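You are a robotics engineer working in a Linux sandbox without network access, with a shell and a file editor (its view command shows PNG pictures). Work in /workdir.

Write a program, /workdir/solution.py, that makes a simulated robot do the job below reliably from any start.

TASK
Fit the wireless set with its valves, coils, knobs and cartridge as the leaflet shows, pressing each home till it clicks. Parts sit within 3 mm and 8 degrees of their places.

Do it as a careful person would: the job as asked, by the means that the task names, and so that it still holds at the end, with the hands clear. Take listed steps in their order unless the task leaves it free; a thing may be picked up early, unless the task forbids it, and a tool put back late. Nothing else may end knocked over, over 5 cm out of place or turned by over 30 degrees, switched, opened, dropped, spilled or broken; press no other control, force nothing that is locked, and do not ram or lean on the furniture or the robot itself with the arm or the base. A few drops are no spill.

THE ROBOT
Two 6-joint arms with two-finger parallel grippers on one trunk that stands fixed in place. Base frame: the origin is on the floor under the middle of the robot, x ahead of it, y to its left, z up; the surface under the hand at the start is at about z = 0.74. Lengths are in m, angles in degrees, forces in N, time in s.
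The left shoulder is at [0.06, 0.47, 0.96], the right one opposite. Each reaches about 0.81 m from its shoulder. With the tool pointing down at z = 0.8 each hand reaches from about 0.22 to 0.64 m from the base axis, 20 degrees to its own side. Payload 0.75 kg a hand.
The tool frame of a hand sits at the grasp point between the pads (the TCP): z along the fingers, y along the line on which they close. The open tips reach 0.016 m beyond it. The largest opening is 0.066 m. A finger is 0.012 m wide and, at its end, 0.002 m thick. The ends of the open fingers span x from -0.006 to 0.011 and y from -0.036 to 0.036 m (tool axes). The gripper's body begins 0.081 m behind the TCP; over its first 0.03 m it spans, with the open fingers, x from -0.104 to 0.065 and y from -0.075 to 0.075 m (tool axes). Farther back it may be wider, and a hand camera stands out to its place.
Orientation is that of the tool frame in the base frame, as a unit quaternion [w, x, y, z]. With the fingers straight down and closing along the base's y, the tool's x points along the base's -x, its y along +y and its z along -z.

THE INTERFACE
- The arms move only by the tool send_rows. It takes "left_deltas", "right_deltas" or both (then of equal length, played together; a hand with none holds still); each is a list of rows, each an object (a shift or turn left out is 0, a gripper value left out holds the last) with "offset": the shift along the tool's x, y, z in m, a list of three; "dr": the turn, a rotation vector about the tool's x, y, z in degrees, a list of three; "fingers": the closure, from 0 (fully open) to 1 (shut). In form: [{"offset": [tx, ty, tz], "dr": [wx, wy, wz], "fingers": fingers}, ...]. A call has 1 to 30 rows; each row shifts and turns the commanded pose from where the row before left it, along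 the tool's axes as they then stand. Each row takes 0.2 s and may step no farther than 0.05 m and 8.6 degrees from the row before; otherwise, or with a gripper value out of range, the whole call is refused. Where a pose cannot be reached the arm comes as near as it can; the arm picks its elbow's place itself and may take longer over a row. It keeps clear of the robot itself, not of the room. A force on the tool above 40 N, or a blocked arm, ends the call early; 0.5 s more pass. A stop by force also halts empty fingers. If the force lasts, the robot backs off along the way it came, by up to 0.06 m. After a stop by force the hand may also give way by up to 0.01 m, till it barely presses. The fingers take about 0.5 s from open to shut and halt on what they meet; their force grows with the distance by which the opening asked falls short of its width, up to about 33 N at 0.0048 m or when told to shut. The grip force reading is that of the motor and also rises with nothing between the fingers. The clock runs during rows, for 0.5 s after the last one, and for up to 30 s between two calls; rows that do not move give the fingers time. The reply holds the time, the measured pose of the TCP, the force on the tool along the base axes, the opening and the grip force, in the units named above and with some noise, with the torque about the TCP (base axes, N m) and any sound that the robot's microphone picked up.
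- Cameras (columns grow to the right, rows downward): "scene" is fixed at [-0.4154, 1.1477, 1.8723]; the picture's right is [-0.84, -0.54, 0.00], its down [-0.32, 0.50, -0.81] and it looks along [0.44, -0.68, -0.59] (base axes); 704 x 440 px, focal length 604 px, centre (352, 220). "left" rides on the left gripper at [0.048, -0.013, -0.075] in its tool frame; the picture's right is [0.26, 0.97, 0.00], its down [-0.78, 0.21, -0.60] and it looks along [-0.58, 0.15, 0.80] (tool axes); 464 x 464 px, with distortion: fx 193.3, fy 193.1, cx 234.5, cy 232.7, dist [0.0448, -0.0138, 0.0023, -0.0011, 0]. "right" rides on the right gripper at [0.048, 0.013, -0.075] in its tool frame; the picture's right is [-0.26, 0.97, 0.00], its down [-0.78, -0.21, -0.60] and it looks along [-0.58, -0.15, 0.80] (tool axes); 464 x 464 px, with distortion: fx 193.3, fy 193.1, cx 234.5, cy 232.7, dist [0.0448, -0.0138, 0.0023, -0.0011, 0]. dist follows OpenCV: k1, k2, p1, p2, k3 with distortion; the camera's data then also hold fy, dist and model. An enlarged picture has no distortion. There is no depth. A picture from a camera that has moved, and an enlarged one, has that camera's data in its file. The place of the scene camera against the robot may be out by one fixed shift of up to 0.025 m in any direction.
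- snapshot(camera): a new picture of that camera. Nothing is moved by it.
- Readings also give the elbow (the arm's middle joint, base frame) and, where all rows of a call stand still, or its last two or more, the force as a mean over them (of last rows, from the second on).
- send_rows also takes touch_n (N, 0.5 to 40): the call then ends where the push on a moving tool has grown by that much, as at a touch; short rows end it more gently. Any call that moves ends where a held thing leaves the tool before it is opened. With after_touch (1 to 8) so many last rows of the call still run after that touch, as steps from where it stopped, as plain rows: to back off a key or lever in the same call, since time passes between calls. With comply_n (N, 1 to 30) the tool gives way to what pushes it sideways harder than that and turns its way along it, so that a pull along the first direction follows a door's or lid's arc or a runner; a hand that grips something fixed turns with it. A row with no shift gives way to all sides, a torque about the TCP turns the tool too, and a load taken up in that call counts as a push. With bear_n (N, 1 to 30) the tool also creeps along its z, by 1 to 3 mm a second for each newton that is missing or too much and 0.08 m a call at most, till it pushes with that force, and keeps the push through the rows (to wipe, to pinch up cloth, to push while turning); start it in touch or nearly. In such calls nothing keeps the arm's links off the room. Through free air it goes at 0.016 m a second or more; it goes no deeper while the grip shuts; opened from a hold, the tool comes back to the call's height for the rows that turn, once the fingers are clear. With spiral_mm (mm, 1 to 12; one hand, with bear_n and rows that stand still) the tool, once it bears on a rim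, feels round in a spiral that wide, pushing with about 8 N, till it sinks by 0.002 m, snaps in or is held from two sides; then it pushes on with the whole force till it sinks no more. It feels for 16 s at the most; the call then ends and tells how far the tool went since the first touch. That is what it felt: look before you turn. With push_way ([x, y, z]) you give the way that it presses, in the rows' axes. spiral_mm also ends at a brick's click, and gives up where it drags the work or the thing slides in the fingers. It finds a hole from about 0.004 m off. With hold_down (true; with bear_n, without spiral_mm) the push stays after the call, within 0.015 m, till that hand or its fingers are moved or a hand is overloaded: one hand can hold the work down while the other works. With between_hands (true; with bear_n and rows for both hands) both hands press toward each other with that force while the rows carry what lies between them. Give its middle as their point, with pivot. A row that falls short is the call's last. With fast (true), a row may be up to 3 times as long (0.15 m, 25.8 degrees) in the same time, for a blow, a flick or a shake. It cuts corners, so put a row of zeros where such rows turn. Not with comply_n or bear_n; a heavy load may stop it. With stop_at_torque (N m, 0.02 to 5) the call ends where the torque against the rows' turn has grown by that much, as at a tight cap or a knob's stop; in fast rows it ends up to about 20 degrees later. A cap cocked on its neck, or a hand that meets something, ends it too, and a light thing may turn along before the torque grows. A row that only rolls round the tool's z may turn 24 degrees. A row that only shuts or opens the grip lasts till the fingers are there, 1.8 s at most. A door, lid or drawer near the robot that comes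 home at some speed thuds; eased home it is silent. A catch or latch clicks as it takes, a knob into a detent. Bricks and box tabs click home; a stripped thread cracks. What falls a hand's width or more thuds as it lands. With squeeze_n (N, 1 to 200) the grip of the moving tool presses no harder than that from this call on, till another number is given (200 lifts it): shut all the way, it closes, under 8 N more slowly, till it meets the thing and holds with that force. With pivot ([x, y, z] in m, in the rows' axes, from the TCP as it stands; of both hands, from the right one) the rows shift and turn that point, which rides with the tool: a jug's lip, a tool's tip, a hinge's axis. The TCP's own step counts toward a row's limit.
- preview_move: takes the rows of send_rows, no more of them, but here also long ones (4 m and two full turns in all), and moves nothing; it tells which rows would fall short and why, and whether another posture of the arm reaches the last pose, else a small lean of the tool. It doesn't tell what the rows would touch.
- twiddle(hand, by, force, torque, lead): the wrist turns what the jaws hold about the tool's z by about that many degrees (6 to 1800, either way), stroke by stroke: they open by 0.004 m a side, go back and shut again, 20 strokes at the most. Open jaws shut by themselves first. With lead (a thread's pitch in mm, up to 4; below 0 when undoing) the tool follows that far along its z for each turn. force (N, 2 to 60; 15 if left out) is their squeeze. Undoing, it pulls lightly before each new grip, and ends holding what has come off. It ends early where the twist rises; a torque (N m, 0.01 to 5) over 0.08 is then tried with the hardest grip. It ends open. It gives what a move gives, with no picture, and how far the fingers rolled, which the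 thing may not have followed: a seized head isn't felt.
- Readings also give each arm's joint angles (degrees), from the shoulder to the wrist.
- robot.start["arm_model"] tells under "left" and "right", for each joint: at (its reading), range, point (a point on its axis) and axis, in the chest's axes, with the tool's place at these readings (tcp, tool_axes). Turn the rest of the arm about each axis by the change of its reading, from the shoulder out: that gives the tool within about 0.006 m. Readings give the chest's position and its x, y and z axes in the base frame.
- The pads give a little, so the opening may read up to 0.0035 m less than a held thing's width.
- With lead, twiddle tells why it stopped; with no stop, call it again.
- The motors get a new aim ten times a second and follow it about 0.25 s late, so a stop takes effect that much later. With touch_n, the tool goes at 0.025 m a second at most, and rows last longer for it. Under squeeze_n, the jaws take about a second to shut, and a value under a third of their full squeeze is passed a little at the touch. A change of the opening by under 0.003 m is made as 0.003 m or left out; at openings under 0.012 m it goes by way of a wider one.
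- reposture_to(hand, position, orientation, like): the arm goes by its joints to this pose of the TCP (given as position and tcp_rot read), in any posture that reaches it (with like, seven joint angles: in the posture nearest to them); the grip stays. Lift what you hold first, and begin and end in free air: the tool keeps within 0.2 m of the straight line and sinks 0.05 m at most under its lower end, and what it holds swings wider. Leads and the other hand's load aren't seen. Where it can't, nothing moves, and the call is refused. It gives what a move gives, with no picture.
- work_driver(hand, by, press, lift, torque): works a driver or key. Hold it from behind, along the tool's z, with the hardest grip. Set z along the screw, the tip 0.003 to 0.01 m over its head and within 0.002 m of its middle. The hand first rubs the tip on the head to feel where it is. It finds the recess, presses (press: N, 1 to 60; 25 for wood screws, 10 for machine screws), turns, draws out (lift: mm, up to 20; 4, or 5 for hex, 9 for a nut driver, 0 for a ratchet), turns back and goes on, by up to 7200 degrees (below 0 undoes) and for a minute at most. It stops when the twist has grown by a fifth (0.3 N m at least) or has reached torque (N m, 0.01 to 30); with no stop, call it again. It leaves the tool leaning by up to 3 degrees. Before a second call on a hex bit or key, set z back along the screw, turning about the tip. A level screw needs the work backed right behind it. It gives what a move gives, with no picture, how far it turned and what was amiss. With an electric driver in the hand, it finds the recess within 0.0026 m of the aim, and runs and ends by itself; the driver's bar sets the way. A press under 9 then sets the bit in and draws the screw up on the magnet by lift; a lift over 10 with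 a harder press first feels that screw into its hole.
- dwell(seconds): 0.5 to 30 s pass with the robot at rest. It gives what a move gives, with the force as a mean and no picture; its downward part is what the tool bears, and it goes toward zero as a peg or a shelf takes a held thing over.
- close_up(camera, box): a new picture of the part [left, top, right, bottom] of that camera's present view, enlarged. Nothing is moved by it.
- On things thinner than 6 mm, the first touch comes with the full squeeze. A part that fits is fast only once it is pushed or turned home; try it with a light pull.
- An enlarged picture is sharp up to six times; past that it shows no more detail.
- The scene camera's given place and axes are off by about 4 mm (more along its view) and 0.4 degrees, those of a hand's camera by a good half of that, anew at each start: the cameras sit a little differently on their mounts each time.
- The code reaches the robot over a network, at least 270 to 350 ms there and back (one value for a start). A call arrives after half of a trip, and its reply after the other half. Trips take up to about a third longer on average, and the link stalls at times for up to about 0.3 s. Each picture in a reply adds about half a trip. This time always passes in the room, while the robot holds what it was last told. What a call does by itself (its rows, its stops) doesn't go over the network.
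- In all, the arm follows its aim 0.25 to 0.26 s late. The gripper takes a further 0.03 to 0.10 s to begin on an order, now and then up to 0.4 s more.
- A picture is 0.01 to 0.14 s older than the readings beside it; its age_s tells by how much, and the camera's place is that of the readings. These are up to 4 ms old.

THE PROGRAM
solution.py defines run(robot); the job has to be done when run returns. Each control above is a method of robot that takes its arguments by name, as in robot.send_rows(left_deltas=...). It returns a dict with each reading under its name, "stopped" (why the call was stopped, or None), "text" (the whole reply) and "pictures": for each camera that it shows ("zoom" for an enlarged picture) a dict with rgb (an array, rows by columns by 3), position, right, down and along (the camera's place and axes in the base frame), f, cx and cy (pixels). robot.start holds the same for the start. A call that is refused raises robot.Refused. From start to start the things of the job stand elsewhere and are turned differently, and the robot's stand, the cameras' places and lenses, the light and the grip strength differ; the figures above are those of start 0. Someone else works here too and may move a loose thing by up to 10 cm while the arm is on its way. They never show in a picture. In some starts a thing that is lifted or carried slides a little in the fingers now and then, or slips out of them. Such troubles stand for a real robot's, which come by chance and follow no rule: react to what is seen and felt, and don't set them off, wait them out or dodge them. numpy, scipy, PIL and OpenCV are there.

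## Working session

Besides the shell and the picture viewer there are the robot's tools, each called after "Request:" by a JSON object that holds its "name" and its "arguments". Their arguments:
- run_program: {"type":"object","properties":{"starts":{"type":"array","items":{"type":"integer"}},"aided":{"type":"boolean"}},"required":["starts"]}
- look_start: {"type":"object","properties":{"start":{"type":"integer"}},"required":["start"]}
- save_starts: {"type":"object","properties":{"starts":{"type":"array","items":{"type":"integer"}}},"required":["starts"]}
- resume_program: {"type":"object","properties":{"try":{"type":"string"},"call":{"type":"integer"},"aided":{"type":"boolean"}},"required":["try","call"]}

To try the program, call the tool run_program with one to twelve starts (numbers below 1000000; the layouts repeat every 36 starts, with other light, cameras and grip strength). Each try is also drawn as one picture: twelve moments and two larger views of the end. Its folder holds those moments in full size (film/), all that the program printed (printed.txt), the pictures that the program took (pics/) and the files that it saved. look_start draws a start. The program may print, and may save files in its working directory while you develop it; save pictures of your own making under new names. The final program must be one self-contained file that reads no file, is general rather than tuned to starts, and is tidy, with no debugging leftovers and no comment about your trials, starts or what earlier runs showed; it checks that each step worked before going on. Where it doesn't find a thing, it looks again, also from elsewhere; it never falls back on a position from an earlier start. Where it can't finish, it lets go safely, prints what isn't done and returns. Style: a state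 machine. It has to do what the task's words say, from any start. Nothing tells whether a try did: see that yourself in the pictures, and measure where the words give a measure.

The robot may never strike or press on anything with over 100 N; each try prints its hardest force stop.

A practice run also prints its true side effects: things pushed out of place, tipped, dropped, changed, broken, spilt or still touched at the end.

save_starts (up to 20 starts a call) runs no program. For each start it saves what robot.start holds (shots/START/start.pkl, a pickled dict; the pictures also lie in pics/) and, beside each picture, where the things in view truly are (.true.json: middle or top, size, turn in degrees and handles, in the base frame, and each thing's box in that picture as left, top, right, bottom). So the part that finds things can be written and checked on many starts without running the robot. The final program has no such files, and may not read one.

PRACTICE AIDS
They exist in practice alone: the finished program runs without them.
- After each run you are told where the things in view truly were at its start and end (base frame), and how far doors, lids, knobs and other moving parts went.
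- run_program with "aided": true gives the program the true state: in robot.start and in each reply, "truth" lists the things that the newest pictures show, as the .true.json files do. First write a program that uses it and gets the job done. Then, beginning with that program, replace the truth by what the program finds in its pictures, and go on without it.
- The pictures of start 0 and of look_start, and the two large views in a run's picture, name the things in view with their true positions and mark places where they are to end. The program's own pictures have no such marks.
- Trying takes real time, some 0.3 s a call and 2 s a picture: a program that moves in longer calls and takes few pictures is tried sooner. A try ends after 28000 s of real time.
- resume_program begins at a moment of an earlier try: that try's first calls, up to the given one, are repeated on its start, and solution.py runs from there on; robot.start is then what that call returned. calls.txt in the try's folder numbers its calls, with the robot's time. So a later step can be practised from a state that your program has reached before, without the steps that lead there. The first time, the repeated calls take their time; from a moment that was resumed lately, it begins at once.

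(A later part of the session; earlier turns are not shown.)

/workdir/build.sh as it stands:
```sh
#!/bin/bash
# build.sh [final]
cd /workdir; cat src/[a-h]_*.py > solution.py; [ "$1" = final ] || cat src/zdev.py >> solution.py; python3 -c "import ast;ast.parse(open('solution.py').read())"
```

```bash
cd /workdir && cat src/d_arm.py src/e_scene.py
```

```text
# ---------------------------------------------------------------- one arm

class Trouble(Exception):
    """A step did not work; the state machine looks again and retries."""


OPEN = 66 * MM
ROW_TIME = 0.2
FAST, SLOW, CREEP = 0.16, 0.06, 0.015
SAG = np.array([0, -0.6, -0.7, 0, -0.3, 0]) * DEG
FRICTION = np.array([0.22, 0.58, 0.37, 0.11, 0.08, 0.2]) * DEG
STIFFNESS = np.array([55, 265, 227, 70, 90, 10.4])
HARD_LOW = np.array([-170, -100, 15, -174, 6, -174]) * DEG
HARD_HIGH = np.array([170, 69.5, 175, 174, 125, 174]) * DEG


class Arm:
    """Moves by joint angles. q are true angles: the readings plus the errors that calibration has found."""

    def __init__(self, robot, side):
        sign = 1 if side == "right" else -1
        self.robot, self.side = robot, side
        self.shoulder = np.array([0.06, -0.47 * sign, 0.96])
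        self.signs = np.array([sign, 1, 1, sign, 1, sign])
        self.nominal_mount = pose(rot(2, (90 + 14.85 * sign) * DEG) @ rot(0, -36.65 * DEG),
                                  np.array([47.7, 12.7 * sign, -75]) * MM)
        self.errors = np.zeros(12)
        self.clicked, self.pops, self.mishaps = False, [], []
        self.note(robot.start)
        droop = self.read[1] + self.read[2] + self.read[4] - np.pi
        self.aim = self.read - np.clip(droop, 0, 2 * DEG) * SAG / SAG.sum()
        self.lead = SAG.copy()

    def note(self, reply):
        """Take the readings over; the position refines the rounded joint angles."""
        q = np.delete(reply[self.side + "_joint angles"], 2) * DEG * self.signs
        J = self.jacobian(q)[:3]
        miss = reply[self.side + "_position"] - forward(self.shoulder, q)[:3, 3]
        self.read = q + J.T @ np.linalg.solve(J @ J.T + 0.01 * np.eye(3), miss)
        self.width, self.time = reply[self.side + "_width"], reply["time"]
        self.force = np.array(reply.get(self.side + "_mean force", reply[self.side + "_wrist_force"]))

    def jacobian(self, q, point=None):
        T, elbow, wrist, axes = links(self.shoulder, q)
        pivots = np.array([self.shoulder, self.shoulder, elbow, wrist, wrist, wrist])
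        return np.c_[np.cross(axes, (T[:3, 3] if point is None else point) - pivots), axes].T

    @property
    def q(self):
        return self.read + self.errors[:6]

    @property
    def tool(self):
        return forward(self.shoulder, self.q)

    @property
    def mount(self):
        return self.nominal_mount @ from_step(self.errors[6:])

    def camera(self, read, errors):
        return forward(self.shoulder, read + errors[:6]) @ self.nominal_mount @ from_step(errors[6:])

    def call(self, control, **arguments):
        try:
            reply = control(**arguments)
        except self.robot.Refused as refusal:
            raise Trouble(f"a call was refused: {refusal}") from None
        for line in reply["text"].splitlines():
            for sound in re.findall("snap|click|pop", line) if line.startswith("heard") else ():
                self.clicked = sound != "pop"
                self.pops += [self.tool[:3, 3]] * (sound == "pop")
        return reply

    def send(self, rows, **options):
        reply = self.call(self.robot.send_rows, **{self.side + "_deltas": rows}, **options)
        self.note(reply)
        if reply["stopped"] or "out of reach" in reply["text"]:
            self.aim = self.read.copy()
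            raise Trouble(f"the {self.side} arm was stopped: {reply['stopped'] or 'out of reach'}")

    def play(self, aims):
        """One row for each set of joint aims."""
        aims = np.clip(aims, HARD_LOW, HARD_HIGH)
        for first in range(0, len(aims), 30):
            poses = forward(self.shoulder, np.vstack([self.aim, aims[first:first + 30]]))
            self.aim = aims[first:first + 30][-1]
            self.send([{"offset": step[:3].tolist(), "dr": (step[3:] / DEG).tolist()}
                       for step in to_step(inverse(poses[:-1]) @ poses[1:])])

    def glide(self, path, speed=FAST):
        """Follow a path of joint angles from here, leading each joint by its sag and friction."""
        corners = np.vstack([self.q, path])
        fine = np.concatenate([np.linspace(a, b, 20, endpoint=False) for a, b in zip(corners, corners[1:])]
                              + [corners[-1:]])
        poses = forward(self.shoulder, fine)
        steps = to_step(inverse(poses[:-1]) @ poses[1:])
        turn = np.maximum(norm(steps[:, 3:]), np.abs(np.diff(fine, axis=0)).max(1))
        rows = np.r_[0, np.cumsum(np.maximum(norm(steps[:, :3]), turn * 0.28) / (speed * ROW_TIME) + 1e-9)]
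        count = int(np.ceil(rows[-1]))
        marks = np.r_[0, 0.4, np.arange(1, count), count - 0.4, count] * rows[-1] / count
        points = np.stack([np.interp(marks, rows, angles) for angles in fine.T], 1)
        way = np.diff(points, axis=0)
        way = np.clip(way / np.maximum(0.1 * np.abs(way).max(1, keepdims=True), 1e-9), -1, 1)
        aims = points[1:] - self.errors[:6] + self.lead + FRICTION * way
        self.play(np.vstack([aims, aims[-1]]))
        self.learn(way[-1] * (np.abs(way[-1]) == 1) * (np.abs(corners[-1] - corners[-2]) > 2 * FRICTION))

    def learn(self, way):
        """Update the sag: a joint that has just turned this way trails its aim by its friction."""
        trail = self.aim - self.read
        lead = np.where(way != 0, trail - way * FRICTION, np.clip(self.lead, trail - FRICTION, trail + FRICTION))
        self.lead = np.clip(lead, SAG - 1.5 * DEG, SAG + 1.5 * DEG)

    def steer(self, point, goal, free=True):
        """Shift a point of the hand (tool frame) to the goal.

        The commanded turn stays as it is, since the motors follow pure shifts best; friction is allowed for.
        """
        start, here = self.read.copy(), apply(self.tool, point)
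        J, spread = self.jacobian(self.q, here)[:3], np.linalg.inv(self.jacobian(self.aim))[:, :3]
        by = np.zeros(3)
        for _ in range(150):
            pull = self.aim + spread @ by - self.lead - start
            turn = pull - np.clip(pull, -FRICTION, FRICTION)
            by += 0.5 * (goal - here - J @ turn)
        rows = int(np.ceil(norm(goal - here) / (SLOW * ROW_TIME)))
        aims = solve(self.shoulder, moved(forward(self.shoulder, self.aim), np.outer(np.arange(1, rows + 1) / rows, by)))
        if not np.isfinite(aims).all() or norm(by) > norm(goal - here) + 0.03:
            raise Trouble(f"the {self.side} arm cannot reach there")
        self.play(np.vstack([aims, aims[-1]]))
        if free:
            self.learn(np.sign(turn) * ((self.read - start) * np.sign(turn) > 0.06 * DEG))
        return apply(self.tool, point) - goal

    def slant(self):
        """A sideways part for a descent, such that all big joints keep turning and their friction is known."""
        sides = 0.35 * rot(2, np.arange(0, 360, 10) * DEG)[:, 0]
        rates = (UP + sides) @ np.linalg.inv(self.jacobian(self.q))[:3, :3].T
        return sides[np.argmax(np.min(np.abs(rates) * (1, 1, 0.7), 1))]

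    def press(self, point, force):
        """Push straight down at a point of the hand.

        Each joint's aim leads by its share of the force; only the shoulder is driven past its friction.
        """
        give = self.jacobian(self.q, apply(self.tool, point))[:3].T @ (-force * UP) / STIFFNESS
        aim = self.read + self.lead + give + np.clip(give, -FRICTION, FRICTION) * (np.arange(6) == 1)
        self.play(np.vstack([np.linspace(self.aim, aim, 4)[1:], aim, aim]))

    def draw(self, point, way, force):
        """Slide a point of the hand along this way while it presses down."""
        path = self.joints_for(moved(self.tool, np.linspace(0, way, 6)))
        self.glide([q + self.jacobian(q, apply(forward(self.shoulder, q), point))[:3].T @ (-force * UP) / STIFFNESS
                    for q in path], 2 * CREEP)

    def bear_down(self, point, most, way):
        """Press ever harder, till something clicks or the point has sunk that far."""
        start = apply(self.tool, point)
        for force in range(7, most + 1, 3):
            if self.clicked or apply(self.tool, point)[2] < start[2] - way:
                break
            self.press(point, force)
            say('      press', force, (apply(self.tool, point) - start) / MM, self.force)

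    def ease_off(self, height):
        """Stop pressing and go straight up."""
        self.press(np.zeros(3), 0)
        self.steer(np.zeros(3), self.tool[:3, 3] + height * UP)

    def rise(self, height):
        """Go up, or as much up as the joints allow."""
        if height:
            step = np.linalg.lstsq(np.vstack([self.jacobian(self.q) * np.repeat([1, 0.2], 3)[:, None], 0.02 * np.eye(6)]),
                                   np.r_[height * UP, np.zeros(9)], rcond=None)[0]
            self.glide([self.q + step], SLOW)

    def joints_for(self, T):
        q = solve(self.shoulder, T)
        if not np.all((q - self.errors[:6] > HARD_LOW) & (q - self.errors[:6] < HARD_HIGH)):
            raise Trouble(f"the {self.side} arm cannot reach there")
        return q

    def straight(self, T, speed=SLOW):
        self.glide(self.joints_for(between(self.tool, T, np.linspace(0, 1, 7)[1:])), speed)

    def grip(self, width, **options):
        self.send([{"fingers": float(np.clip(1 - width / OPEN, 0, 1))}], **options)

    def look(self, at=None, size=0.0):
        """The camera's whole view, or an enlarged one of that size round a point."""
        camera, frame = self.camera(self.read, self.errors), np.array([0, 0, 464, 464])
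        if at is not None:
            spot = apply(inverse(camera), at)
            half = np.clip(193 * size / 2 / max(spot[2], 0.03), 39, 232)
            middle = np.clip(232 + 193 * spot[:2] / max(spot[2], 0.03), half, 464 - half)
            frame = np.r_[middle - half, middle + half].round()
        view = View(self.call(self.robot.close_up, camera=self.side, box=[int(n) for n in frame])["pictures"]["zoom"])
        view.T, view.arm, view.read, view.width = camera, self, self.read.copy(), self.width
        return view


class Calibration:
    """The arms' joint and camera errors and the set's place, from all sightings of the set."""

    ARM_DOUBT = np.r_[np.array([1.5, 1.5, 1.5, 3, 2, 3]) * DEG, [2 * MM] * 3, [0.25 * DEG] * 3]
    MODEL_DOUBT = np.r_[[0.8 * MM] * 3, [0.2 * DEG] * 3]

    def __init__(self, arms):
        self.arms, self.sightings, self.places = arms, [], []

    @staticmethod
    def standing(place):
        return pose(rot(2, place[..., 2]), place * (1, 1, 0) + TABLE_Z * UP)

    @property
    def T(self):
        return self.standing(self.places[-1])

    def add(self, view, fit, set_moved=False):
        if set_moved or not self.places:
            self.places.append(np.r_[fit.T[:2, 3], heading(fit.T[:3, 0])])
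        camera = inverse(fit.T) @ view.T
        R, p = camera[:3, :3], camera[:3, 3]
        carry = np.block([[R, np.cross(p, R.T).T], [np.zeros((3, 3)), R]]) * self.MODEL_DOUBT
        whiten = np.linalg.inv(np.linalg.cholesky(np.linalg.inv(fit.stiffness) + carry @ carry.T))
        self.sightings.append((self.arms.index(view.arm), len(self.places) - 1, view.read, inverse(camera), whiten))
        which, place, read, seen, whiten = (np.array(column) for column in zip(*self.sightings))

        def residuals(x):
            errors = x[:24].reshape(2, 12)
            cameras = np.stack([arm.camera(read, e) for arm, e in zip(self.arms, errors)])[which, np.arange(len(read))]
            miss = to_step(inverse(self.standing(x[24:].reshape(-1, 3)[place])) @ cameras @ seen)
            miss = (whiten @ miss[..., None])[..., 0]
            miss /= (1 + (norm(miss)[:, None] / 5) ** 2) ** 0.3
            return np.r_[miss.ravel(), (errors / self.ARM_DOUBT).ravel()]

        x = least_squares(residuals, np.concatenate([arm.errors for arm in self.arms] + self.places),
                          x_scale=0.01, max_nfev=30).x
        self.arms[0].errors, self.arms[1].errors, self.places = x[:12], x[12:24], list(x[24:].reshape(-1, 3))


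# ---------------------------------------------------------------- what is where

class Thing:
    """Its pose is kept against what it was seen from or is fixed to, so that it gains from later calibration."""

    def __init__(self, kind):
        self.kind, self.range, self.merit, self.seat = kind, np.inf, 0.0, None

    def fix(self, base, T):
        self.base, self.local = base, inverse(base()) @ T

    def sighted(self, view, fit):
        self.fix(lambda: view.arm.camera(view.read, view.arm.errors), fit.T)
        self.range, self.merit = norm(self.middle - view.T[:3, 3]), merit(fit)

    @property
    def T(self):
        return self.base() @ self.local

    @property
    def middle(self):
        return apply(self.T, self.kind.middle)

    def yields_to(self, other):
        """Whether this is a poorer reading of the same spot."""
        inside = np.abs(apply(inverse(other.T), self.middle) - other.kind.middle) < np.ptp(other.kind.shape.corners, axis=0) / 2
        rivals = self.kind is other.kind or self.kind in BLOCKS and other.kind in BLOCKS
        return rivals and not self.seat and self.merit < other.merit and inside[:2 if self.kind in BLOCKS else 3].all()


class Seat:
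    """A place in the set for one part."""

    def __init__(self, kind, local):
        self.kind, self.local, self.thing = kind, local, None
        self.home, self.pushes = False, 0


class Scene:
    """The set, the table's bounds (near, far, right, left) and the things found so far."""

    def __init__(self, arms):
        self.calibration, self.things = Calibration(arms), []
        self.seats = [Seat(kind, local) for kind in PARTS for local in kind.seats]
        self.bounds, self.bound_ranges = np.array([0.17, 0.83, -0.7, 0.5]), np.full(4, np.inf)
        self.doubted = False

    def place_of(self, seat):
        return self.calibration.T @ seat.local

    def next_seats(self):
        """The unfinished seats of the leaflet's first unfinished step."""
        steps = ([seat for seat in self.seats if seat.kind in step and not seat.home] for step in STEPS)
        return next((seats for seats in steps if seats), [])

    def put(self, thing, seat, offset):
        """Note that a part stands in this seat."""
        thing.base, thing.local = lambda: self.calibration.T, seat.local @ offset
        thing.seat, seat.thing = seat, thing

    def vacate(self, seat):
        """Note that the part in this seat counts as loose again."""
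        seat.thing.seat, seat.thing, seat.pushes = None, None, 0

    def lacks(self, kind):
        return sum(thing.kind is kind for thing in self.things) < kind.count

    def loose(self, kind):
        return [thing for thing in self.things if thing.kind is kind and thing.seat is None]

    def bodies(self, without=None):
        return ([(RADIO, self.calibration.T)] if self.calibration.places else []) + [
            (thing.kind, thing.T) for thing in self.things if thing is not without]

    def room(self, without=None, filled=()):
        return Room(self.bodies(without) + [(seat.kind, self.place_of(seat)) for seat in filled], self.bounds)

    def others(self, view, without=None, radio=None):
        """The shapes that may hide something in this view or lie behind it; radio is where the view shows the set."""
        amend = np.eye(4) if radio is None else radio @ inverse(self.calibration.T)
        return [(gripper_shape(view.width), view.T @ inverse(view.arm.mount))] + [
            (kind.shape, amend @ T) for kind, T in self.bodies(without) if kind is not without]

    def hidden(self, view, kinds):
        """The pixels taken up by the hand, the seated parts and all things of these kinds."""
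        return view.covered(self.others(view)[:1] + [(kind.envelope, T) for kind, T in self.bodies() if kind in kinds]
                            + [(thing.kind.envelope, thing.T) for thing in self.things if thing.seat])

    def fit_set(self, views, guess, doubt):
        """The set's pose in views taken from one place, from a guess that is good to doubt (mm)."""
        others = self.others(views[0], RADIO)
        seen = Edges(views[0], RADIO.shape, guess, others).points
        frame = guess @ pose(p=seen.mean(0) if len(seen) else RADIO.middle)
        return match(views, RADIO, guess, doubt * np.array([1, 1, 0.7, 0.2, 0.2, 0.25]), others, frame)

    def calibrate(self, views, fit):
        arm, T = views[0].arm, fit.T
        jump = norm(apply(T, RADIO.middle) - apply(self.calibration.T, RADIO.middle)) if self.calibration.places else 0
        fit = Fit(views, RADIO.shape, T, [0.03] * 3 + [0.1] * 3, self.others(views[0], RADIO), 1.5 * MM)
        self.calibration.add(views[0], fit, set_moved=arm.errors.any() and jump > 30 * MM)
        for view in views:
            view.T = arm.camera(view.read, arm.errors)

    def sight_set(self, view):
        """Find the set in a whole view and calibrate on it; tells whether it showed."""
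        hidden, fits = self.hidden(view, ()), []
        if self.calibration.places:
            if colour_score(view, RADIO, self.calibration.T, hidden)[1].mean() < 0.15:
                return False
            fits.append(self.fit_set([view], self.calibration.T, 10 if view.arm.errors.any() else 22))
        if not fits or fits[0].support < 0.7:
            guesses = [fit.T for fit in fits] + candidates(view, RADIO, hidden, (0.2, 0.7, -0.4, 0.3))
            fits += [self.fit_set([view], guess, 12) for guess in guesses]
        fit, views = max(fits, key=merit, default=None), [view]
        if fit and fit.support > 0.5 and fit.count > 70:
            views.append(view.arm.look(apply(fit.T, fit.edges[0].points.mean(0)), 0.3))
            fit = self.fit_set(views, fit.T, 4)
            if fit.support > 0.65:
                self.calibrate(views, fit)
                return True
        return False

    def sight_round(self, arm, point, size, last=None):
        """A whole and an enlarged view of a place on the set, and the set's pose in them.

        last is the pose as it was just seen from nearby; it stands where little of the set shows.
        """
        views = [arm.look(), arm.look(point, size)]
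        if last is not None:
            spread, frame = np.repeat([1.5 * MM, 0.6 * DEG], 3), pose(p=point)
            fit = Fit(views, RADIO.shape, last, spread, self.others(views[0], RADIO, last), 2.5 * MM, frame)
            say('   set tracked', views[0].n, mm(inverse(frame) @ fit.T @ inverse(last) @ frame), '%.2f %d' % (fit.support, fit.count))
            if fit.support > 0.6:
                return views, fit.T
        fit = self.fit_set(views, self.calibration.T, 7)
        if fit.support < 0.6:
            fit = max(fit, self.fit_set(views, self.calibration.T, 14), key=merit)
        say('   set', views[0].n, mm(inverse(self.calibration.T) @ fit.T), '%.2f %d' % (fit.support, fit.count))
        if fit.count > 50 and fit.support > (0.6 if fit.count < 120 else 0.45):
            return views, fit.T
        if last is None:
            self.doubted = True
            raise Trouble("the set is not where it was")
        return views, last

    def sight_edges(self, view):
        """Update those bounds of the table that this view shows from nearer than before."""
        lines = np.arange(0.05, 1.05, 5 * MM), np.arange(-0.85, 0.65, 5 * MM)
        grid, eye = box(*lines, (TABLE_Z,)).reshape(len(lines[0]), -1, 3), view.T[:3, 3]
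        wood = view.read_off(np.where(self.hidden(view, KINDS), np.nan, view.likeness("wood pine brown")), grid)
        wood[norm(grid - eye) > 0.65] = np.nan
        for k, (axis, outward, least) in enumerate(((0, -1, -0.33), (0, 1, 0.78), (1, -1, 0.55), (1, 1, 0.4))):
            low, high = self.bounds[2:] if axis == 0 else self.bounds[:2]
            strip = np.compress((lines[1 - axis] > low + 0.04) & (lines[1 - axis] < high - 0.04), wood, 1 - axis)
            seen = np.isfinite(strip).sum(1 - axis)
            share = np.where(seen > 15, np.nansum(strip, 1 - axis) / np.maximum(seen, 1), np.nan)
            step = np.nan_to_num(np.convolve(share, np.repeat([-1, 1], 4) * outward / 4, "same"))
            step *= (lines[axis] * outward > least) & (np.roll(share, -3 * outward) < 0.15)
            edge = lines[axis][step.argmax()] - 2.5 * MM
            distance = np.hypot(edge - eye[axis], eye[2] - TABLE_Z)
            if step.max() > 0.5 and distance < self.bound_ranges[k]:
                self.bounds[k], self.bound_ranges[k] = edge, distance

    def measure(self, arm, kind, guess, thing=None, odd=False):
        """An enlarged view of a thing that lies about here, and its best fit."""
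        view = arm.look(apply(guess, kind.middle), 1.5 * kind.size + 0.02)
        tilt = 20 if odd else 8 if kind is VALVE else 2
        return view, match([view], kind, guess, (9, 9, 10 if odd else 5, tilt, tilt, 10), self.others(view, thing),
                           spun=kind in (VALVE, KNOB))

    def confirm(self, arm, thing):
        """Measure a thing anew; tells whether it is still there."""
        view, fit = self.measure(arm, thing.kind, thing.T, thing)
        if merit(fit) < 0.6:
            view, fit = max((view, fit), self.measure(arm, thing.kind, thing.T, thing, True), key=lambda pair: merit(pair[1]))
        if merit(fit) > 0.42:
            thing.sighted(view, fit)
        return merit(fit) > 0.42

    def observe(self, arm, wanted=()):
        """Look from where the arm is: refit what is in sight, add what is new and forget what is gone."""
        view = arm.look()
        self.sight_set(view)
        if not arm.errors.any():
            return
        for rank, kind in enumerate(KINDS[1:], 1):
            hidden, confirmed = self.hidden(view, KINDS[:min(rank, 2)]), set()
            for guess in candidates(view, kind, hidden, self.bounds):
                middle = apply(guess, kind.middle)
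                distance = norm(middle - view.T[:3, 3])
                thing = next((t for t in self.loose(kind) if norm(t.middle - middle) < 0.35 * kind.size), None)
                confirmed.add(thing)
                if distance < (0.8 * thing.range if thing else 0.55) or thing and thing.merit < 0.7 and distance < 0.4:
                    zoom, fit = self.measure(arm, kind, guess, thing)
                    if merit(fit) > (0.8 * thing.merit if thing else 0.45):
                        thing = thing or Thing(kind)
                        thing.sighted(zoom, fit)
                        confirmed.add(thing)
                        self.things += [thing] * (thing not in self.things)
            for thing in set(self.loose(kind)) - confirmed:
                score, sight = colour_score(view, kind, thing.T, hidden)
                if sight.min() > 0.8 and score < 0.3 and norm(thing.middle - view.T[:3, 3]) < 0.3:
                    self.things.remove(thing)
        for kind in wanted:
            self.find_strays(view, kind)
        self.things = [thing for thing in self.things if not any(thing.yields_to(other) for other in self.things)]
        self.sight_edges(view)

    def find_strays(self, view, kind):
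        """Look for a missing part that lies askew or on top of something."""
        room, eye = self.room(), view.T[:3, 3]
        known, points = self.others(view), []
        for ray in odd_spots(view, kind, known, self.hidden(view, [LEAFLET])):
            line = eye + np.arange(0.08, 0.5, 2 * MM)[:, None] * ray
            gaps = np.minimum(room.gaps(line), line[:, 2] - TABLE_Z)
            near = (gaps < kind.tell_height) & (np.minimum.accumulate(gaps) > 0)
            points += [point for point in line[1:][near[1:] & ~near[:-1]] if self.on_table(point[None], 0)]
        for point in points[:5]:
            if self.lacks(kind):
                zoom = view.arm.look(point, 1.2 * kind.size + 2 * norm(kind.tell - kind.middle) + 0.02)
                fit = match_any_way(zoom, kind, point, self.others(zoom))
                say('  stray', zoom.n, kind.name, point / MM, fit and apply(fit.T, kind.middle) / MM, fit and 'tilt %.0f merit %.2f' % (np.arccos(fit.T[2, 2]) / DEG, merit(fit)))
                fit and overlay('stray', zoom, [(kind.shape, fit.T, self.others(zoom))])
                if fit and merit(fit) > 0.45:
                    self.things.append(Thing(kind))
                    self.things[-1].sighted(zoom, fit)

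    def on_table(self, points, margin):
        return np.all((points[:, :2] > self.bounds[::2] + margin) & (points[:, :2] < self.bounds[1::2] - margin))

    def free_spots(self, room, kind):
        """Resting poses for a part, well clear of everything."""
        x0, x1, y0, y1 = self.bounds + np.array([1, -1, 1, -1]) * (kind.size / 2 + 15 * MM)
        points = box(np.arange(x0, min(x1, 0.62), 0.02), np.arange(y0, y1, 0.02), (TABLE_Z + 0.01,))
        gaps, spots = room.gaps(points) - kind.size / 2, []
        while len(points) and gaps.max() > 12 * MM and len(spots) < 50:
            spots.append(points[np.argmax(np.minimum(gaps, 0.05) - 0.1 * np.abs(points[:, 1]))] * (1, 1, 0))
            apart = norm(points[:, :2] - spots[-1][:2]) > 0.03 + 0.1 * abs(spots[-1][1])
            points, gaps = points[apart], gaps[apart]
        rests = kind.resting(combined(turns(2, range(0, 360, 30 if len(kind.headings) > 1 else 60)), kind.lying))
        return moved(rests, np.reshape(spots, (-1, 1, 3))).reshape(-1, 4, 4)
```

```bash
cd /workdir && cat src/f_plan.py src/zdev.py; cat sm.py tr.sh
```

```text
# ---------------------------------------------------------------- planning

FINGER_BALLS = [(a * x, b * y, z, r, b) for a in (-1, 1) for b in (-1, 1) for x, y, z, r in
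                [(4, 1, 14, 2), (5, 2, 9, 3), (6, 3, 3, 4), (8, 6, -10, 6), (13, 8, -25, 8), (18, 13, -45, 12), (18, 15, -65, 14)]]
BODY_BALLS = ([(x, y, -93, 13, 0) for x in (-10, 10) for y in (-64, -35, 0, 35, 64)]
              + [(x, y, z, 14, 0) for x, z in ((-64, -122), (-92, -118), (-98, -130), (-72, -138)) for y in (-13, 13)]
              + [(54, y, -83, 16, 0) for y in (-10, 10)] + [(-6, 0, -125, 32, 0), (0, 0, -160, 38, 0), (0, 0, -200, 38, 0)])
HAND_BALLS = np.array(FINGER_BALLS + BODY_BALLS, float) * (MM, MM, MM, MM, 0.5)
STAND = slab((-800, 177), (-1000, 1000), (500, 840))
FINGERTIPS = np.array([0, 0, 16 * MM])
HOVER = 55 * MM
TRANSFER_COST, DRAG_COST = 2.0, 2.5


class Room:
    """The things and walls that the arm has to keep clear of."""

    def __init__(self, bodies, bounds):
        self.bounds = bounds
        self.solids = [(inverse(T @ where), half, radius) for kind, T in bodies for where, half, radius in kind.bulk]
        self.solids.append((inverse(STAND[0]), *STAND[1:]))

    def gaps(self, points):
        """Distances from points to the nearest thing or wall, up to 0.1 m."""
        flat = points.reshape(-1, 3)
        gap = np.minimum(np.minimum(self.bounds[1] - flat[:, 0], flat[:, 1] - self.bounds[2]), 0.1)
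        for back, half, radius in self.solids:
            over = np.abs(apply(back, flat)) - half
            near = np.flatnonzero(np.maximum(np.maximum(over[:, 0], over[:, 1]), over[:, 2]) < 0.1 + radius)
            over = over[near]
            side = norm(np.maximum(over[:, :2], 0)) + np.minimum(over[:, :2].max(1), 0) - radius
            over = np.stack([side, over[:, 2]], 1)
            gap[near] = np.minimum(gap[near], norm(np.maximum(over, 0)) + np.minimum(over.max(1), 0))
        return gap.reshape(points.shape[:-1])

    def clearance(self, arm, q, width, load=np.zeros((0, 4))):
        """The least gap round the arm at each set of joint angles; the fingertips may come near what is below."""
        T, elbow, wrist, _ = links(arm.shoulder, q)
        balls = np.vstack([HAND_BALLS[:, :4], load])
        points = np.concatenate([apply(T, balls[:, :3]), np.linspace(wrist, elbow, 5, axis=1)[:, 1:]], 1)
        points[:, :len(HAND_BALLS)] += HAND_BALLS[:, 4:] * (T[:, :3, 1] * np.reshape(width, (-1, 1)))[:, None]
        radii = np.r_[balls[:, 3], 0.035, 0.035, 0.04, 0.05]
        points[..., 2] += 5 * MM * (radii < 5 * MM)
        return (np.minimum(self.gaps(points), points[..., 2] - TABLE_Z + 1 * MM) - radii).min(1)

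    def cost(self, arm, grips, width, way, lengths):
        """What speaks against reaching each of these tool poses along its way; infinite where it cannot be done."""
        q = solve(arm.shoulder, moved(grips[..., None, :, :], way[..., None, :] * np.array(lengths)[:, None]))
        margin = joint_margin(q).min(-1)
        usable = ((margin > 0) & (grips[..., 2, 2] < -0.15)
                  & (np.nan_to_num(np.abs(np.diff(q, axis=-2))).max((-1, -2)) < 40 * DEG))
        width = np.repeat(np.broadcast_to(np.minimum(width, OPEN), usable.shape)[usable], len(lengths))
        gap = self.clearance(arm, q[usable].reshape(-1, 6), width).reshape(-1, len(lengths)).min(1)
        cost = np.full(usable.shape, np.inf)
        cost[usable] = (np.where(gap > -6 * MM, np.clip(1 - gap / (9 * MM), 0, None) ** 2 * 4, np.inf)
                        + np.clip(1 - margin[usable] / (15 * DEG), 0, None) ** 2)
        for T in arm.mishaps:
            cost += (norm(grips[..., :3, 3] - T[:3, 3]) < 0.08) & (likeness_of_turns(grips, T) > np.cos(18 * DEG))
        return cost

    def route(self, arm, goal, width, load=np.zeros((0, 4))):
        """Joint angles by which the arm gets to the goal, lifted on the way as far as is needed."""
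        lifts = np.array([(0, a, b, 0, 0, 0) for a, b in ((0, 0), (-8, 5), (-16, 10), (-28, 20), (-45, 35))]) * DEG
        paths = np.clip([(arm.q, arm.q + a, goal + b, goal) for a in lifts for b in lifts], Q_LOW - 1, HARD_HIGH + 0.1)
        q = np.concatenate([np.linspace(paths[:, k], paths[:, k + 1], count, axis=1)
                            for k, count in enumerate((5, 24, 5))], 1)
        gap = self.clearance(arm, q.reshape(-1, 6), width, load).reshape(q.shape[:2])
        steps = np.abs(np.diff(q, axis=1)).max(-1)
        risk = np.sum(np.clip(1 - gap[:, 1:] / (45 * MM), 0, None) ** 3 * (steps + 0.01), 1)
        return paths[np.argmin(100 * risk + steps.sum(1))][1:]


def way_up(grips):
    """The way that leads up from a grip without either finger crossing what is between them."""
    return unit(UP - grips[..., 2, 1:2] * grips[..., :3, 1])


def pick_costs(room, arm, kind, T):
    """For each grip, the cost of taking a part at this pose so, and the opening to come with."""
    grips, widths = T @ kind.grips, kind.widths
    roomy, tight = (room.cost(arm, grips, widths + 2 * slack, way_up(grips), (0, 12 * MM, 30 * MM, HOVER))
                    for slack in (9 * MM, 4 * MM))
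    return (np.minimum(roomy, tight + 1) + 3 * grips[..., 2, 1] ** 2,
            np.minimum(widths + 2 * np.where(roomy <= tight + 1, 9 * MM, 4 * MM), OPEN))


def spot_costs(room, arm, grips, width):
    """The cost of taking or leaving a part with these tool poses."""
    return room.cost(arm, grips, width + 20 * MM, way_up(grips), (0, HOVER)) + 3 * grips[..., 2, 1] ** 2


def seat_costs(room, arm, grips, width):
    return room.cost(arm, grips, width + 12 * MM, UP, (0, 20 * MM, HOVER))


class Move:
    """One part to be taken by one arm, either to its seat or to a spot from which it can be taken better."""

    def __init__(self, cost, thing, arm, index, opening, seat, spot=None):
        self.cost, self.thing, self.arm, self.opening, self.seat, self.spot = cost, thing, arm, opening, seat, spot
        self.grip, self.width = thing.kind.grips[index], thing.kind.widths[index[1]]
        self.tries, self.setbacks = 0, 0
        self.bias, self.drift = np.zeros(3), np.zeros(3)
        self.radio, self.entered = None, False


class Drag:
    """A part to be drawn along the table by the fingertips, from the tool pose goal and by the shift way."""

    def __init__(self, cost, thing, arm, goal, way):
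        self.cost, self.thing, self.arm, self.way = cost, thing, arm, way
        self.touch = moved(goal, -thing.middle)


class Planner:
    """Chooses the next move of a step so that all its parts can still be fitted."""

    def __init__(self, scene, arms, things, seats):
        self.scene, self.arms, self.things, self.seats = scene, arms, things, seats
        self.picks = {thing: np.array([pick_costs(scene.room(without=thing), arm, thing.kind, thing.T) for arm in arms])
                      for thing in things}
        self.seatings = {}

    def seating(self, seat, filled=frozenset()):
        """For each arm and grip, the cost at this seat once the filled ones are taken."""
        if (seat, filled) not in self.seatings:
            room, kind = self.scene.room(filled=filled), seat.kind
            grips = self.scene.place_of(seat) @ kind.grips
            self.seatings[seat, filled] = np.array(
                [seat_costs(room, arm, grips, kind.widths).min(0) for arm in self.arms])[:, None] + kind.costs
        return self.seatings[seat, filled]

    def sequence(self, things, filled=frozenset()):
        """The least cost of fitting these things, and the first thing and seat of that order."""
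        options = [(0.0 if not things or len(filled) == len(self.seats) else 1e4, None, None)]
        for thing in things:
            for seat in self.seats:
                if seat.kind is thing.kind and seat not in filled:
                    pick = self.picks[thing][:, 0]
                    cost = (self.seating(seat, filled) + np.minimum(pick, pick.min() + TRANSFER_COST)).min()
                    rest = self.sequence([t for t in things if t is not thing], filled | {seat})[0]
                    options.append((min(cost, 100) * (1 + 0.1 * len(things)) + rest, thing, seat))
        return min(options, key=lambda option: option[0])

    def next_move(self, begun=None):
        """The best move; grips like that of a move already begun are preferred."""
        _, thing, seat = self.sequence(self.things)
        pick, opening = self.picks[thing][:, 0], self.picks[thing][:, 1]
        if begun:
            turn = likeness_of_turns(thing.T @ thing.kind.grips, begun.arm.tool)
            pick += np.array([np.minimum(1 - turn, 0.1) * 8 if arm is begun.arm else 1 + 0 * turn for arm in self.arms])
        total = pick + self.seating(seat)
        best = np.unravel_index(total.argmin(), total.shape)
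        moves = [Move(total[best], thing, self.arms[best[0]], best[1:], opening[best], seat)]
        if total[best] > pick.min() + self.seating(seat).min() + TRANSFER_COST:
            moves += self.transfers(thing, seat)
        if pick.min() > DRAG_COST and not begun:
            moves += self.drags(thing, TRANSFER_COST + self.seating(seat).min())
        move = min(moves, key=lambda move: move.cost)
        if not np.isfinite(move.cost):
            raise Trouble(f"no way to fit the {thing.kind.name}")
        return move

    def transfers(self, thing, seat):
        """Moves that lay the thing down where a grip that suits the seat can take it."""
        kind, room = thing.kind, self.scene.room(without=thing)
        spots = self.scene.free_spots(room, kind)
        seating, onward = self.seating(seat)[:, 0], np.full(len(spots), np.inf)
        for a, g in zip(*np.unravel_index(np.argsort(seating, None)[:8], seating.shape)):
            grips = spots[:, None] @ kind.grips[:, g]
            top = grips[np.arange(len(spots)), np.argmin(grips[..., 2, 2] + np.abs(grips[..., 2, 1]), 1)]
            onward = np.minimum(onward, seating[a, g] + spot_costs(room, self.arms[a], top, kind.widths[g]))
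        pick, opening = self.picks[thing][:, 0], self.picks[thing][:, 1]
        spots, onward, moves = spots[onward < 20], onward[onward < 20], []
        for best in zip(*np.unravel_index(np.argsort(pick, None)[:16], pick.shape)):
            if np.isfinite(pick[best]) and len(spots):
                arm, grip = self.arms[best[0]], kind.grips[best[1:]]
                turned = kind.symmetry[np.argmin((spots[0] @ kind.symmetry @ grip)[:, 2, 2].round(2))]
                total = (onward + spot_costs(room, arm, spots @ turned @ grip, kind.widths[best[2]])
                         + 0.5 * norm(spots[:, :3, 3] - thing.T[:3, 3]))
                moves.append(Move(TRANSFER_COST + pick[best] + total.min(), thing, arm, best[1:], opening[best], seat,
                                  spots[total.argmin()] @ turned))
        return moves

    def drags(self, thing, onward):
        """Moves that draw the thing to where the fingers can get round it."""
        room, kind = self.scene.room(without=thing), thing.kind
        R = combined(pointing((0, 15, 27, 35, 42, 50)), turns(2, range(0, 360, 30)))
        tops = apply(thing.T, kind.handles[:, :3]) + kind.handles[:, 3:] * UP
        goals = pose(R, tops[:, None] - apply(pose(R), FINGERTIPS)).reshape(-1, 4, 4)
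        starts = np.array([room.cost(arm, goals, 0, UP, (0, 20 * MM, HOVER)) for arm in self.arms])
        outline, moves = apply(thing.T, kind.shape.corners[::5]), []
        for way in (rot(2, np.arange(0, 360, 20) * DEG)[:, None, 0] * np.array([0.035, 0.07, 0.11, 0.17])[:, None]).reshape(-1, 3):
            gaps = room.gaps(outline + np.linspace(0, way, 9)[:, None]).min(1)
            if gaps.min() < min(gaps[0], 6 * MM) - 1 * MM or gaps[-1] < 8 * MM or not self.scene.on_table(outline + way, 0.02):
                continue
            after = min(pick_costs(room, arm, kind, moved(thing.T, way))[0].min() for arm in self.arms)
            for arm, start in zip(self.arms, starts):
                best = np.argsort(start)[:40]
                length = norm(way)
                total = np.maximum(start[best], room.cost(arm, goals[best], 0, way / length, (0, length / 2, length)))
                moves.append(Drag(DRAG_COST + total.min() + after + 8 * length + onward, thing, arm, goals[best[total.argmin()]], way))
        return moves


def cheapest(arms, goals, costs_for):
    """The arm and the one of these tool poses that cost least."""
    costs = np.array([costs_for(arm) for arm in arms])
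    which, index = np.unravel_index(costs.argmin(), costs.shape)
    return (arms[which], goals[index]) if np.isfinite(costs.min()) else (None, None)


def pointing(leans):
    """Turns of the tool that lean by these angles, all round."""
    return combined(turns(2, range(0, 360, 15)), [leaning(lean) for lean in leans])


def lookout(scene, arms, point, variant):
    """An arm and tool pose from which the camera sees a point; the variants look from different sides."""
    R, room = pointing((0, 15, 30, 45)), scene.room()
    goals = np.concatenate([pose(R, point - distance * R[:, :, 2]) for distance in (0.15, 0.2, 0.26)])
    wish = unit(rot(2, 2.1 * variant)[0] * 0.5 * (variant > 0) - UP)
    return cheapest(arms, goals, lambda arm: room.cost(arm, goals, OPEN, UP, (-0.07, 0, 0.02)) + norm(goals[:, :3, 2] - wish)
                    + norm(goals[:, :3, 3] - point) + 0.1 * np.nan_to_num(norm(solve(arm.shoulder, goals) - PARKED)))


def push_pose(scene, arms, seat):
    """An arm and tool pose whose fingertips rest on top of the part in this seat."""
    R, place, kind = pointing((0, 10, 20, 30, 40, 50, 60)), scene.place_of(seat), seat.kind
    goals, room = place @ pose(R, kind.top - apply(pose(R), FINGERTIPS)), scene.room(without=seat.thing)
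    askew = 1 + R[:, 2, 2] + (2 * R[:, 0, 1] ** 2 if kind is CARTRIDGE else 0)
    arm, goal = cheapest(arms, goals, lambda arm: seat_costs(room, arm, goals, 0) + 3 * askew)
    if not arm:
        raise Trouble(f"no way to push the {kind.name}")
    return arm, goal


def lay_pose(scene, arms, arm, thing, move):
    """The tool pose at which to let go of the held part."""
    room = scene.room(without=thing)
    spots = scene.free_spots(room, thing.kind) if move.spot is None else move.spot[None]
    goals = (spots[:, None] @ thing.kind.symmetry @ inverse(thing.local)).reshape(-1, 4, 4)
    goal = cheapest([arm], goals, lambda arm: spot_costs(room, arm, goals, move.width) + norm(goals[:, :3, 3] - thing.middle))[1]
    if goal is None:
        move.spot = None
        raise Trouble(f"no place to put the {thing.kind.name}")
    return goal


# ---- development hooks
import pickle, time, sys, traceback
np.set_printoptions(precision=1,suppress=True,linewidth=170)
LOG=[];T0=time.process_time()
def mm(T): s=to_step(T);return np.r_[s[:3]/MM,s[3:]/DEG]
def say(*a): print(*a,file=open('trace.txt','a'))
_look=Arm.look
def look(self,at=None,size=0.0):
    v=_look(self,at,size);v.n=len(LOG);LOG.append(dict(side=self.side,read=v.read,errors=self.errors.copy(),width=v.width,T=v.T,f=v.f,centre=v.centre,jpg=cv2.imencode('.jpg',v.rgb,[1,96])[1]));return v
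Arm.look=look
def overlay(name,view,pairs):
    LOG[view.n]['poses']=[T for _,T,_ in pairs]
    im=np.ascontiguousarray(view.rgb.copy())
    for shape,T,others in pairs:
        e=Edges(view,shape,T,others)
        if len(e.points)<2: continue
        at,sure=e.search(T,2.5)
        for a,b,s in zip(e.pixels(T),at,sure):
            x,y=np.rint(a).astype(int);im[max(y,0):y+1,max(x,0):x+2]=(0,255,255) if s>.3 and norm(a-b)<1.5 else (255,0,255)
    cv2.imwrite('o%03d_%s.jpg'%(view.n,name.replace(' ','')),im[...,::-1])
_measure=Scene.measure
def measure(self,arm,kind,guess,thing=None,odd=False):
    v,f=_measure(self,arm,kind,guess,thing,odd);LOG[v.n].update(kind=kind.name,guess=guess,fit=f.T,merit=merit(f),bodies=[(k.name,T) for k,T in self.bodies(thing)])
    say('  measure',v.n,kind.name,apply(f.T,kind.middle)/MM,'merit %.2f'%merit(f),'known' if thing else '');overlay(kind.name,v,[(kind.shape,f.T,self.others(v,thing))]);return v,f
Scene.measure=measure
_cal=Scene.calibrate
def calibrate(self,views,fit):
    d=mm(inverse(self.calibration.T)@fit.T) if self.calibration.places else 0;_cal(self,views,fit);say('  calib',views[0].n,views[0].arm.side,'%.2f %d'%(fit.support,fit.count),d,views[0].arm.errors/np.r_[[DEG]*6,[MM]*3,[DEG]*3])
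Scene.calibrate=calibrate
MOVES=[]
_call=Arm.call
def call(self,control,**k):
    r=_call(self,control,**k)
    extra=[l for l in r['text'].splitlines() if l.startswith(('heard','stopped')) or 'reach' in l]
    if extra: say('  reply',extra)
    return r
Arm.call=call
_note=Arm.note
def note(self,reply):
    _note(self,reply)
    if hasattr(self,'lead'):
        f=sys._getframe(2);names=[]
        while f and len(names)<4: names.append(f.f_code.co_name);f=f.f_back
        MOVES.append(dict(side=self.side,t=self.time,aim=self.aim.copy(),read=self.read.copy(),lead=self.lead.copy(),force=self.force,width=self.width,names=names))
Arm.note=note
_run=run
def run(robot):
    try: _run(robot)
    except Exception: traceback.print_exc(file=sys.stdout)
    finally: pickle.dump(LOG,open('views.pkl','wb'));pickle.dump(MOVES,open('moves.pkl','wb'));say('cpu',time.process_time()-T0)
#!/usr/bin/env python3
import sys,glob,re
for d in sorted(glob.glob('/workdir/runs/%s_*'%sys.argv[1]),key=lambda s:int(s.split('start')[1])):
    o=[];n=0;last=''
    for l in open(d+'/trace.txt'):
        w=l.split()
        if not w: continue
        if w[0]=='MOVE': t=('>' if 'transfer' in l else '~' if 'drag' in l else '')+w[1][0].upper()+re.search('left|right',l).group()[0]; o.append(' '+t)
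        elif w[0]=='ENTRY': o.append('e')
        elif w[0]=='PRESSED': o.append('*' if 'True' in l else 'p')
        elif w[0]=='STATE' and w[1] in('push_home','search','relocate','inspect','lay_down','drag'): o.append({'push_home':'P','search':'S','relocate':'L','inspect':' I','lay_down':'_','drag':'~'}[w[1]])
        elif w[0]=='CHECK':
            v=re.findall(r'-?\d+\.\d*',l.split('[')[1].split(']')[0]);m=float(l.split('merit')[1].split()[0])
            if m<.5 or abs(float(v[2]))>3 or 'False' in l: o.append('(z%s m%.2f%s)'%(v[2],m,'' if 'True' in l else ' no'))
        elif w[0]=='TROUBLE': o.append(' !'+re.sub('the | commanded.*|stopped in row','',l[8:].strip())[:70]+'!')
        elif w[0]=='reply' and('thud' in l or 'pop' in l): o.append('[%s]'%('thud' if 'thud' in l else 'pop'))
        elif w[0]=='cpu': o.append(' cpu%.0f'%float(w[1]))
    s=re.sub(r'(.)\1{3,}',lambda m:'%s×%d'%(m.group(1),len(m.group(0))),''.join(o));s=re.sub(r'(( ![^!]*!)\2{2,})',lambda m:'%s×%d'%(m.group(2),len(m.group(1))//len(m.group(2))),s)
    print(d.split('/')[-1],s,'|',open(d+'/printed.txt').read().strip().replace('\n',' / ')[-600:])
#!/bin/bash
# tr.sh run [extra grep -v pattern]
grep -v "^  measure\|calib\|^   set\|^   h \|STATE\|^   off\|arrived\|^   lay\|^   [a-z ]* \[.*\] [01]\.[0-9][0-9] *$\|seat cost 0\|  reply \['heard: snap${2:+\\|$2}" /workdir/runs/$1/trace.txt | sed 's/  */ /g; s/\[ /[/g' | cut -c1-170
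```

```bash
cd /workdir && ./build.sh && cp solution.py v/solution_035.py && echo ok
```

```text
ok
```

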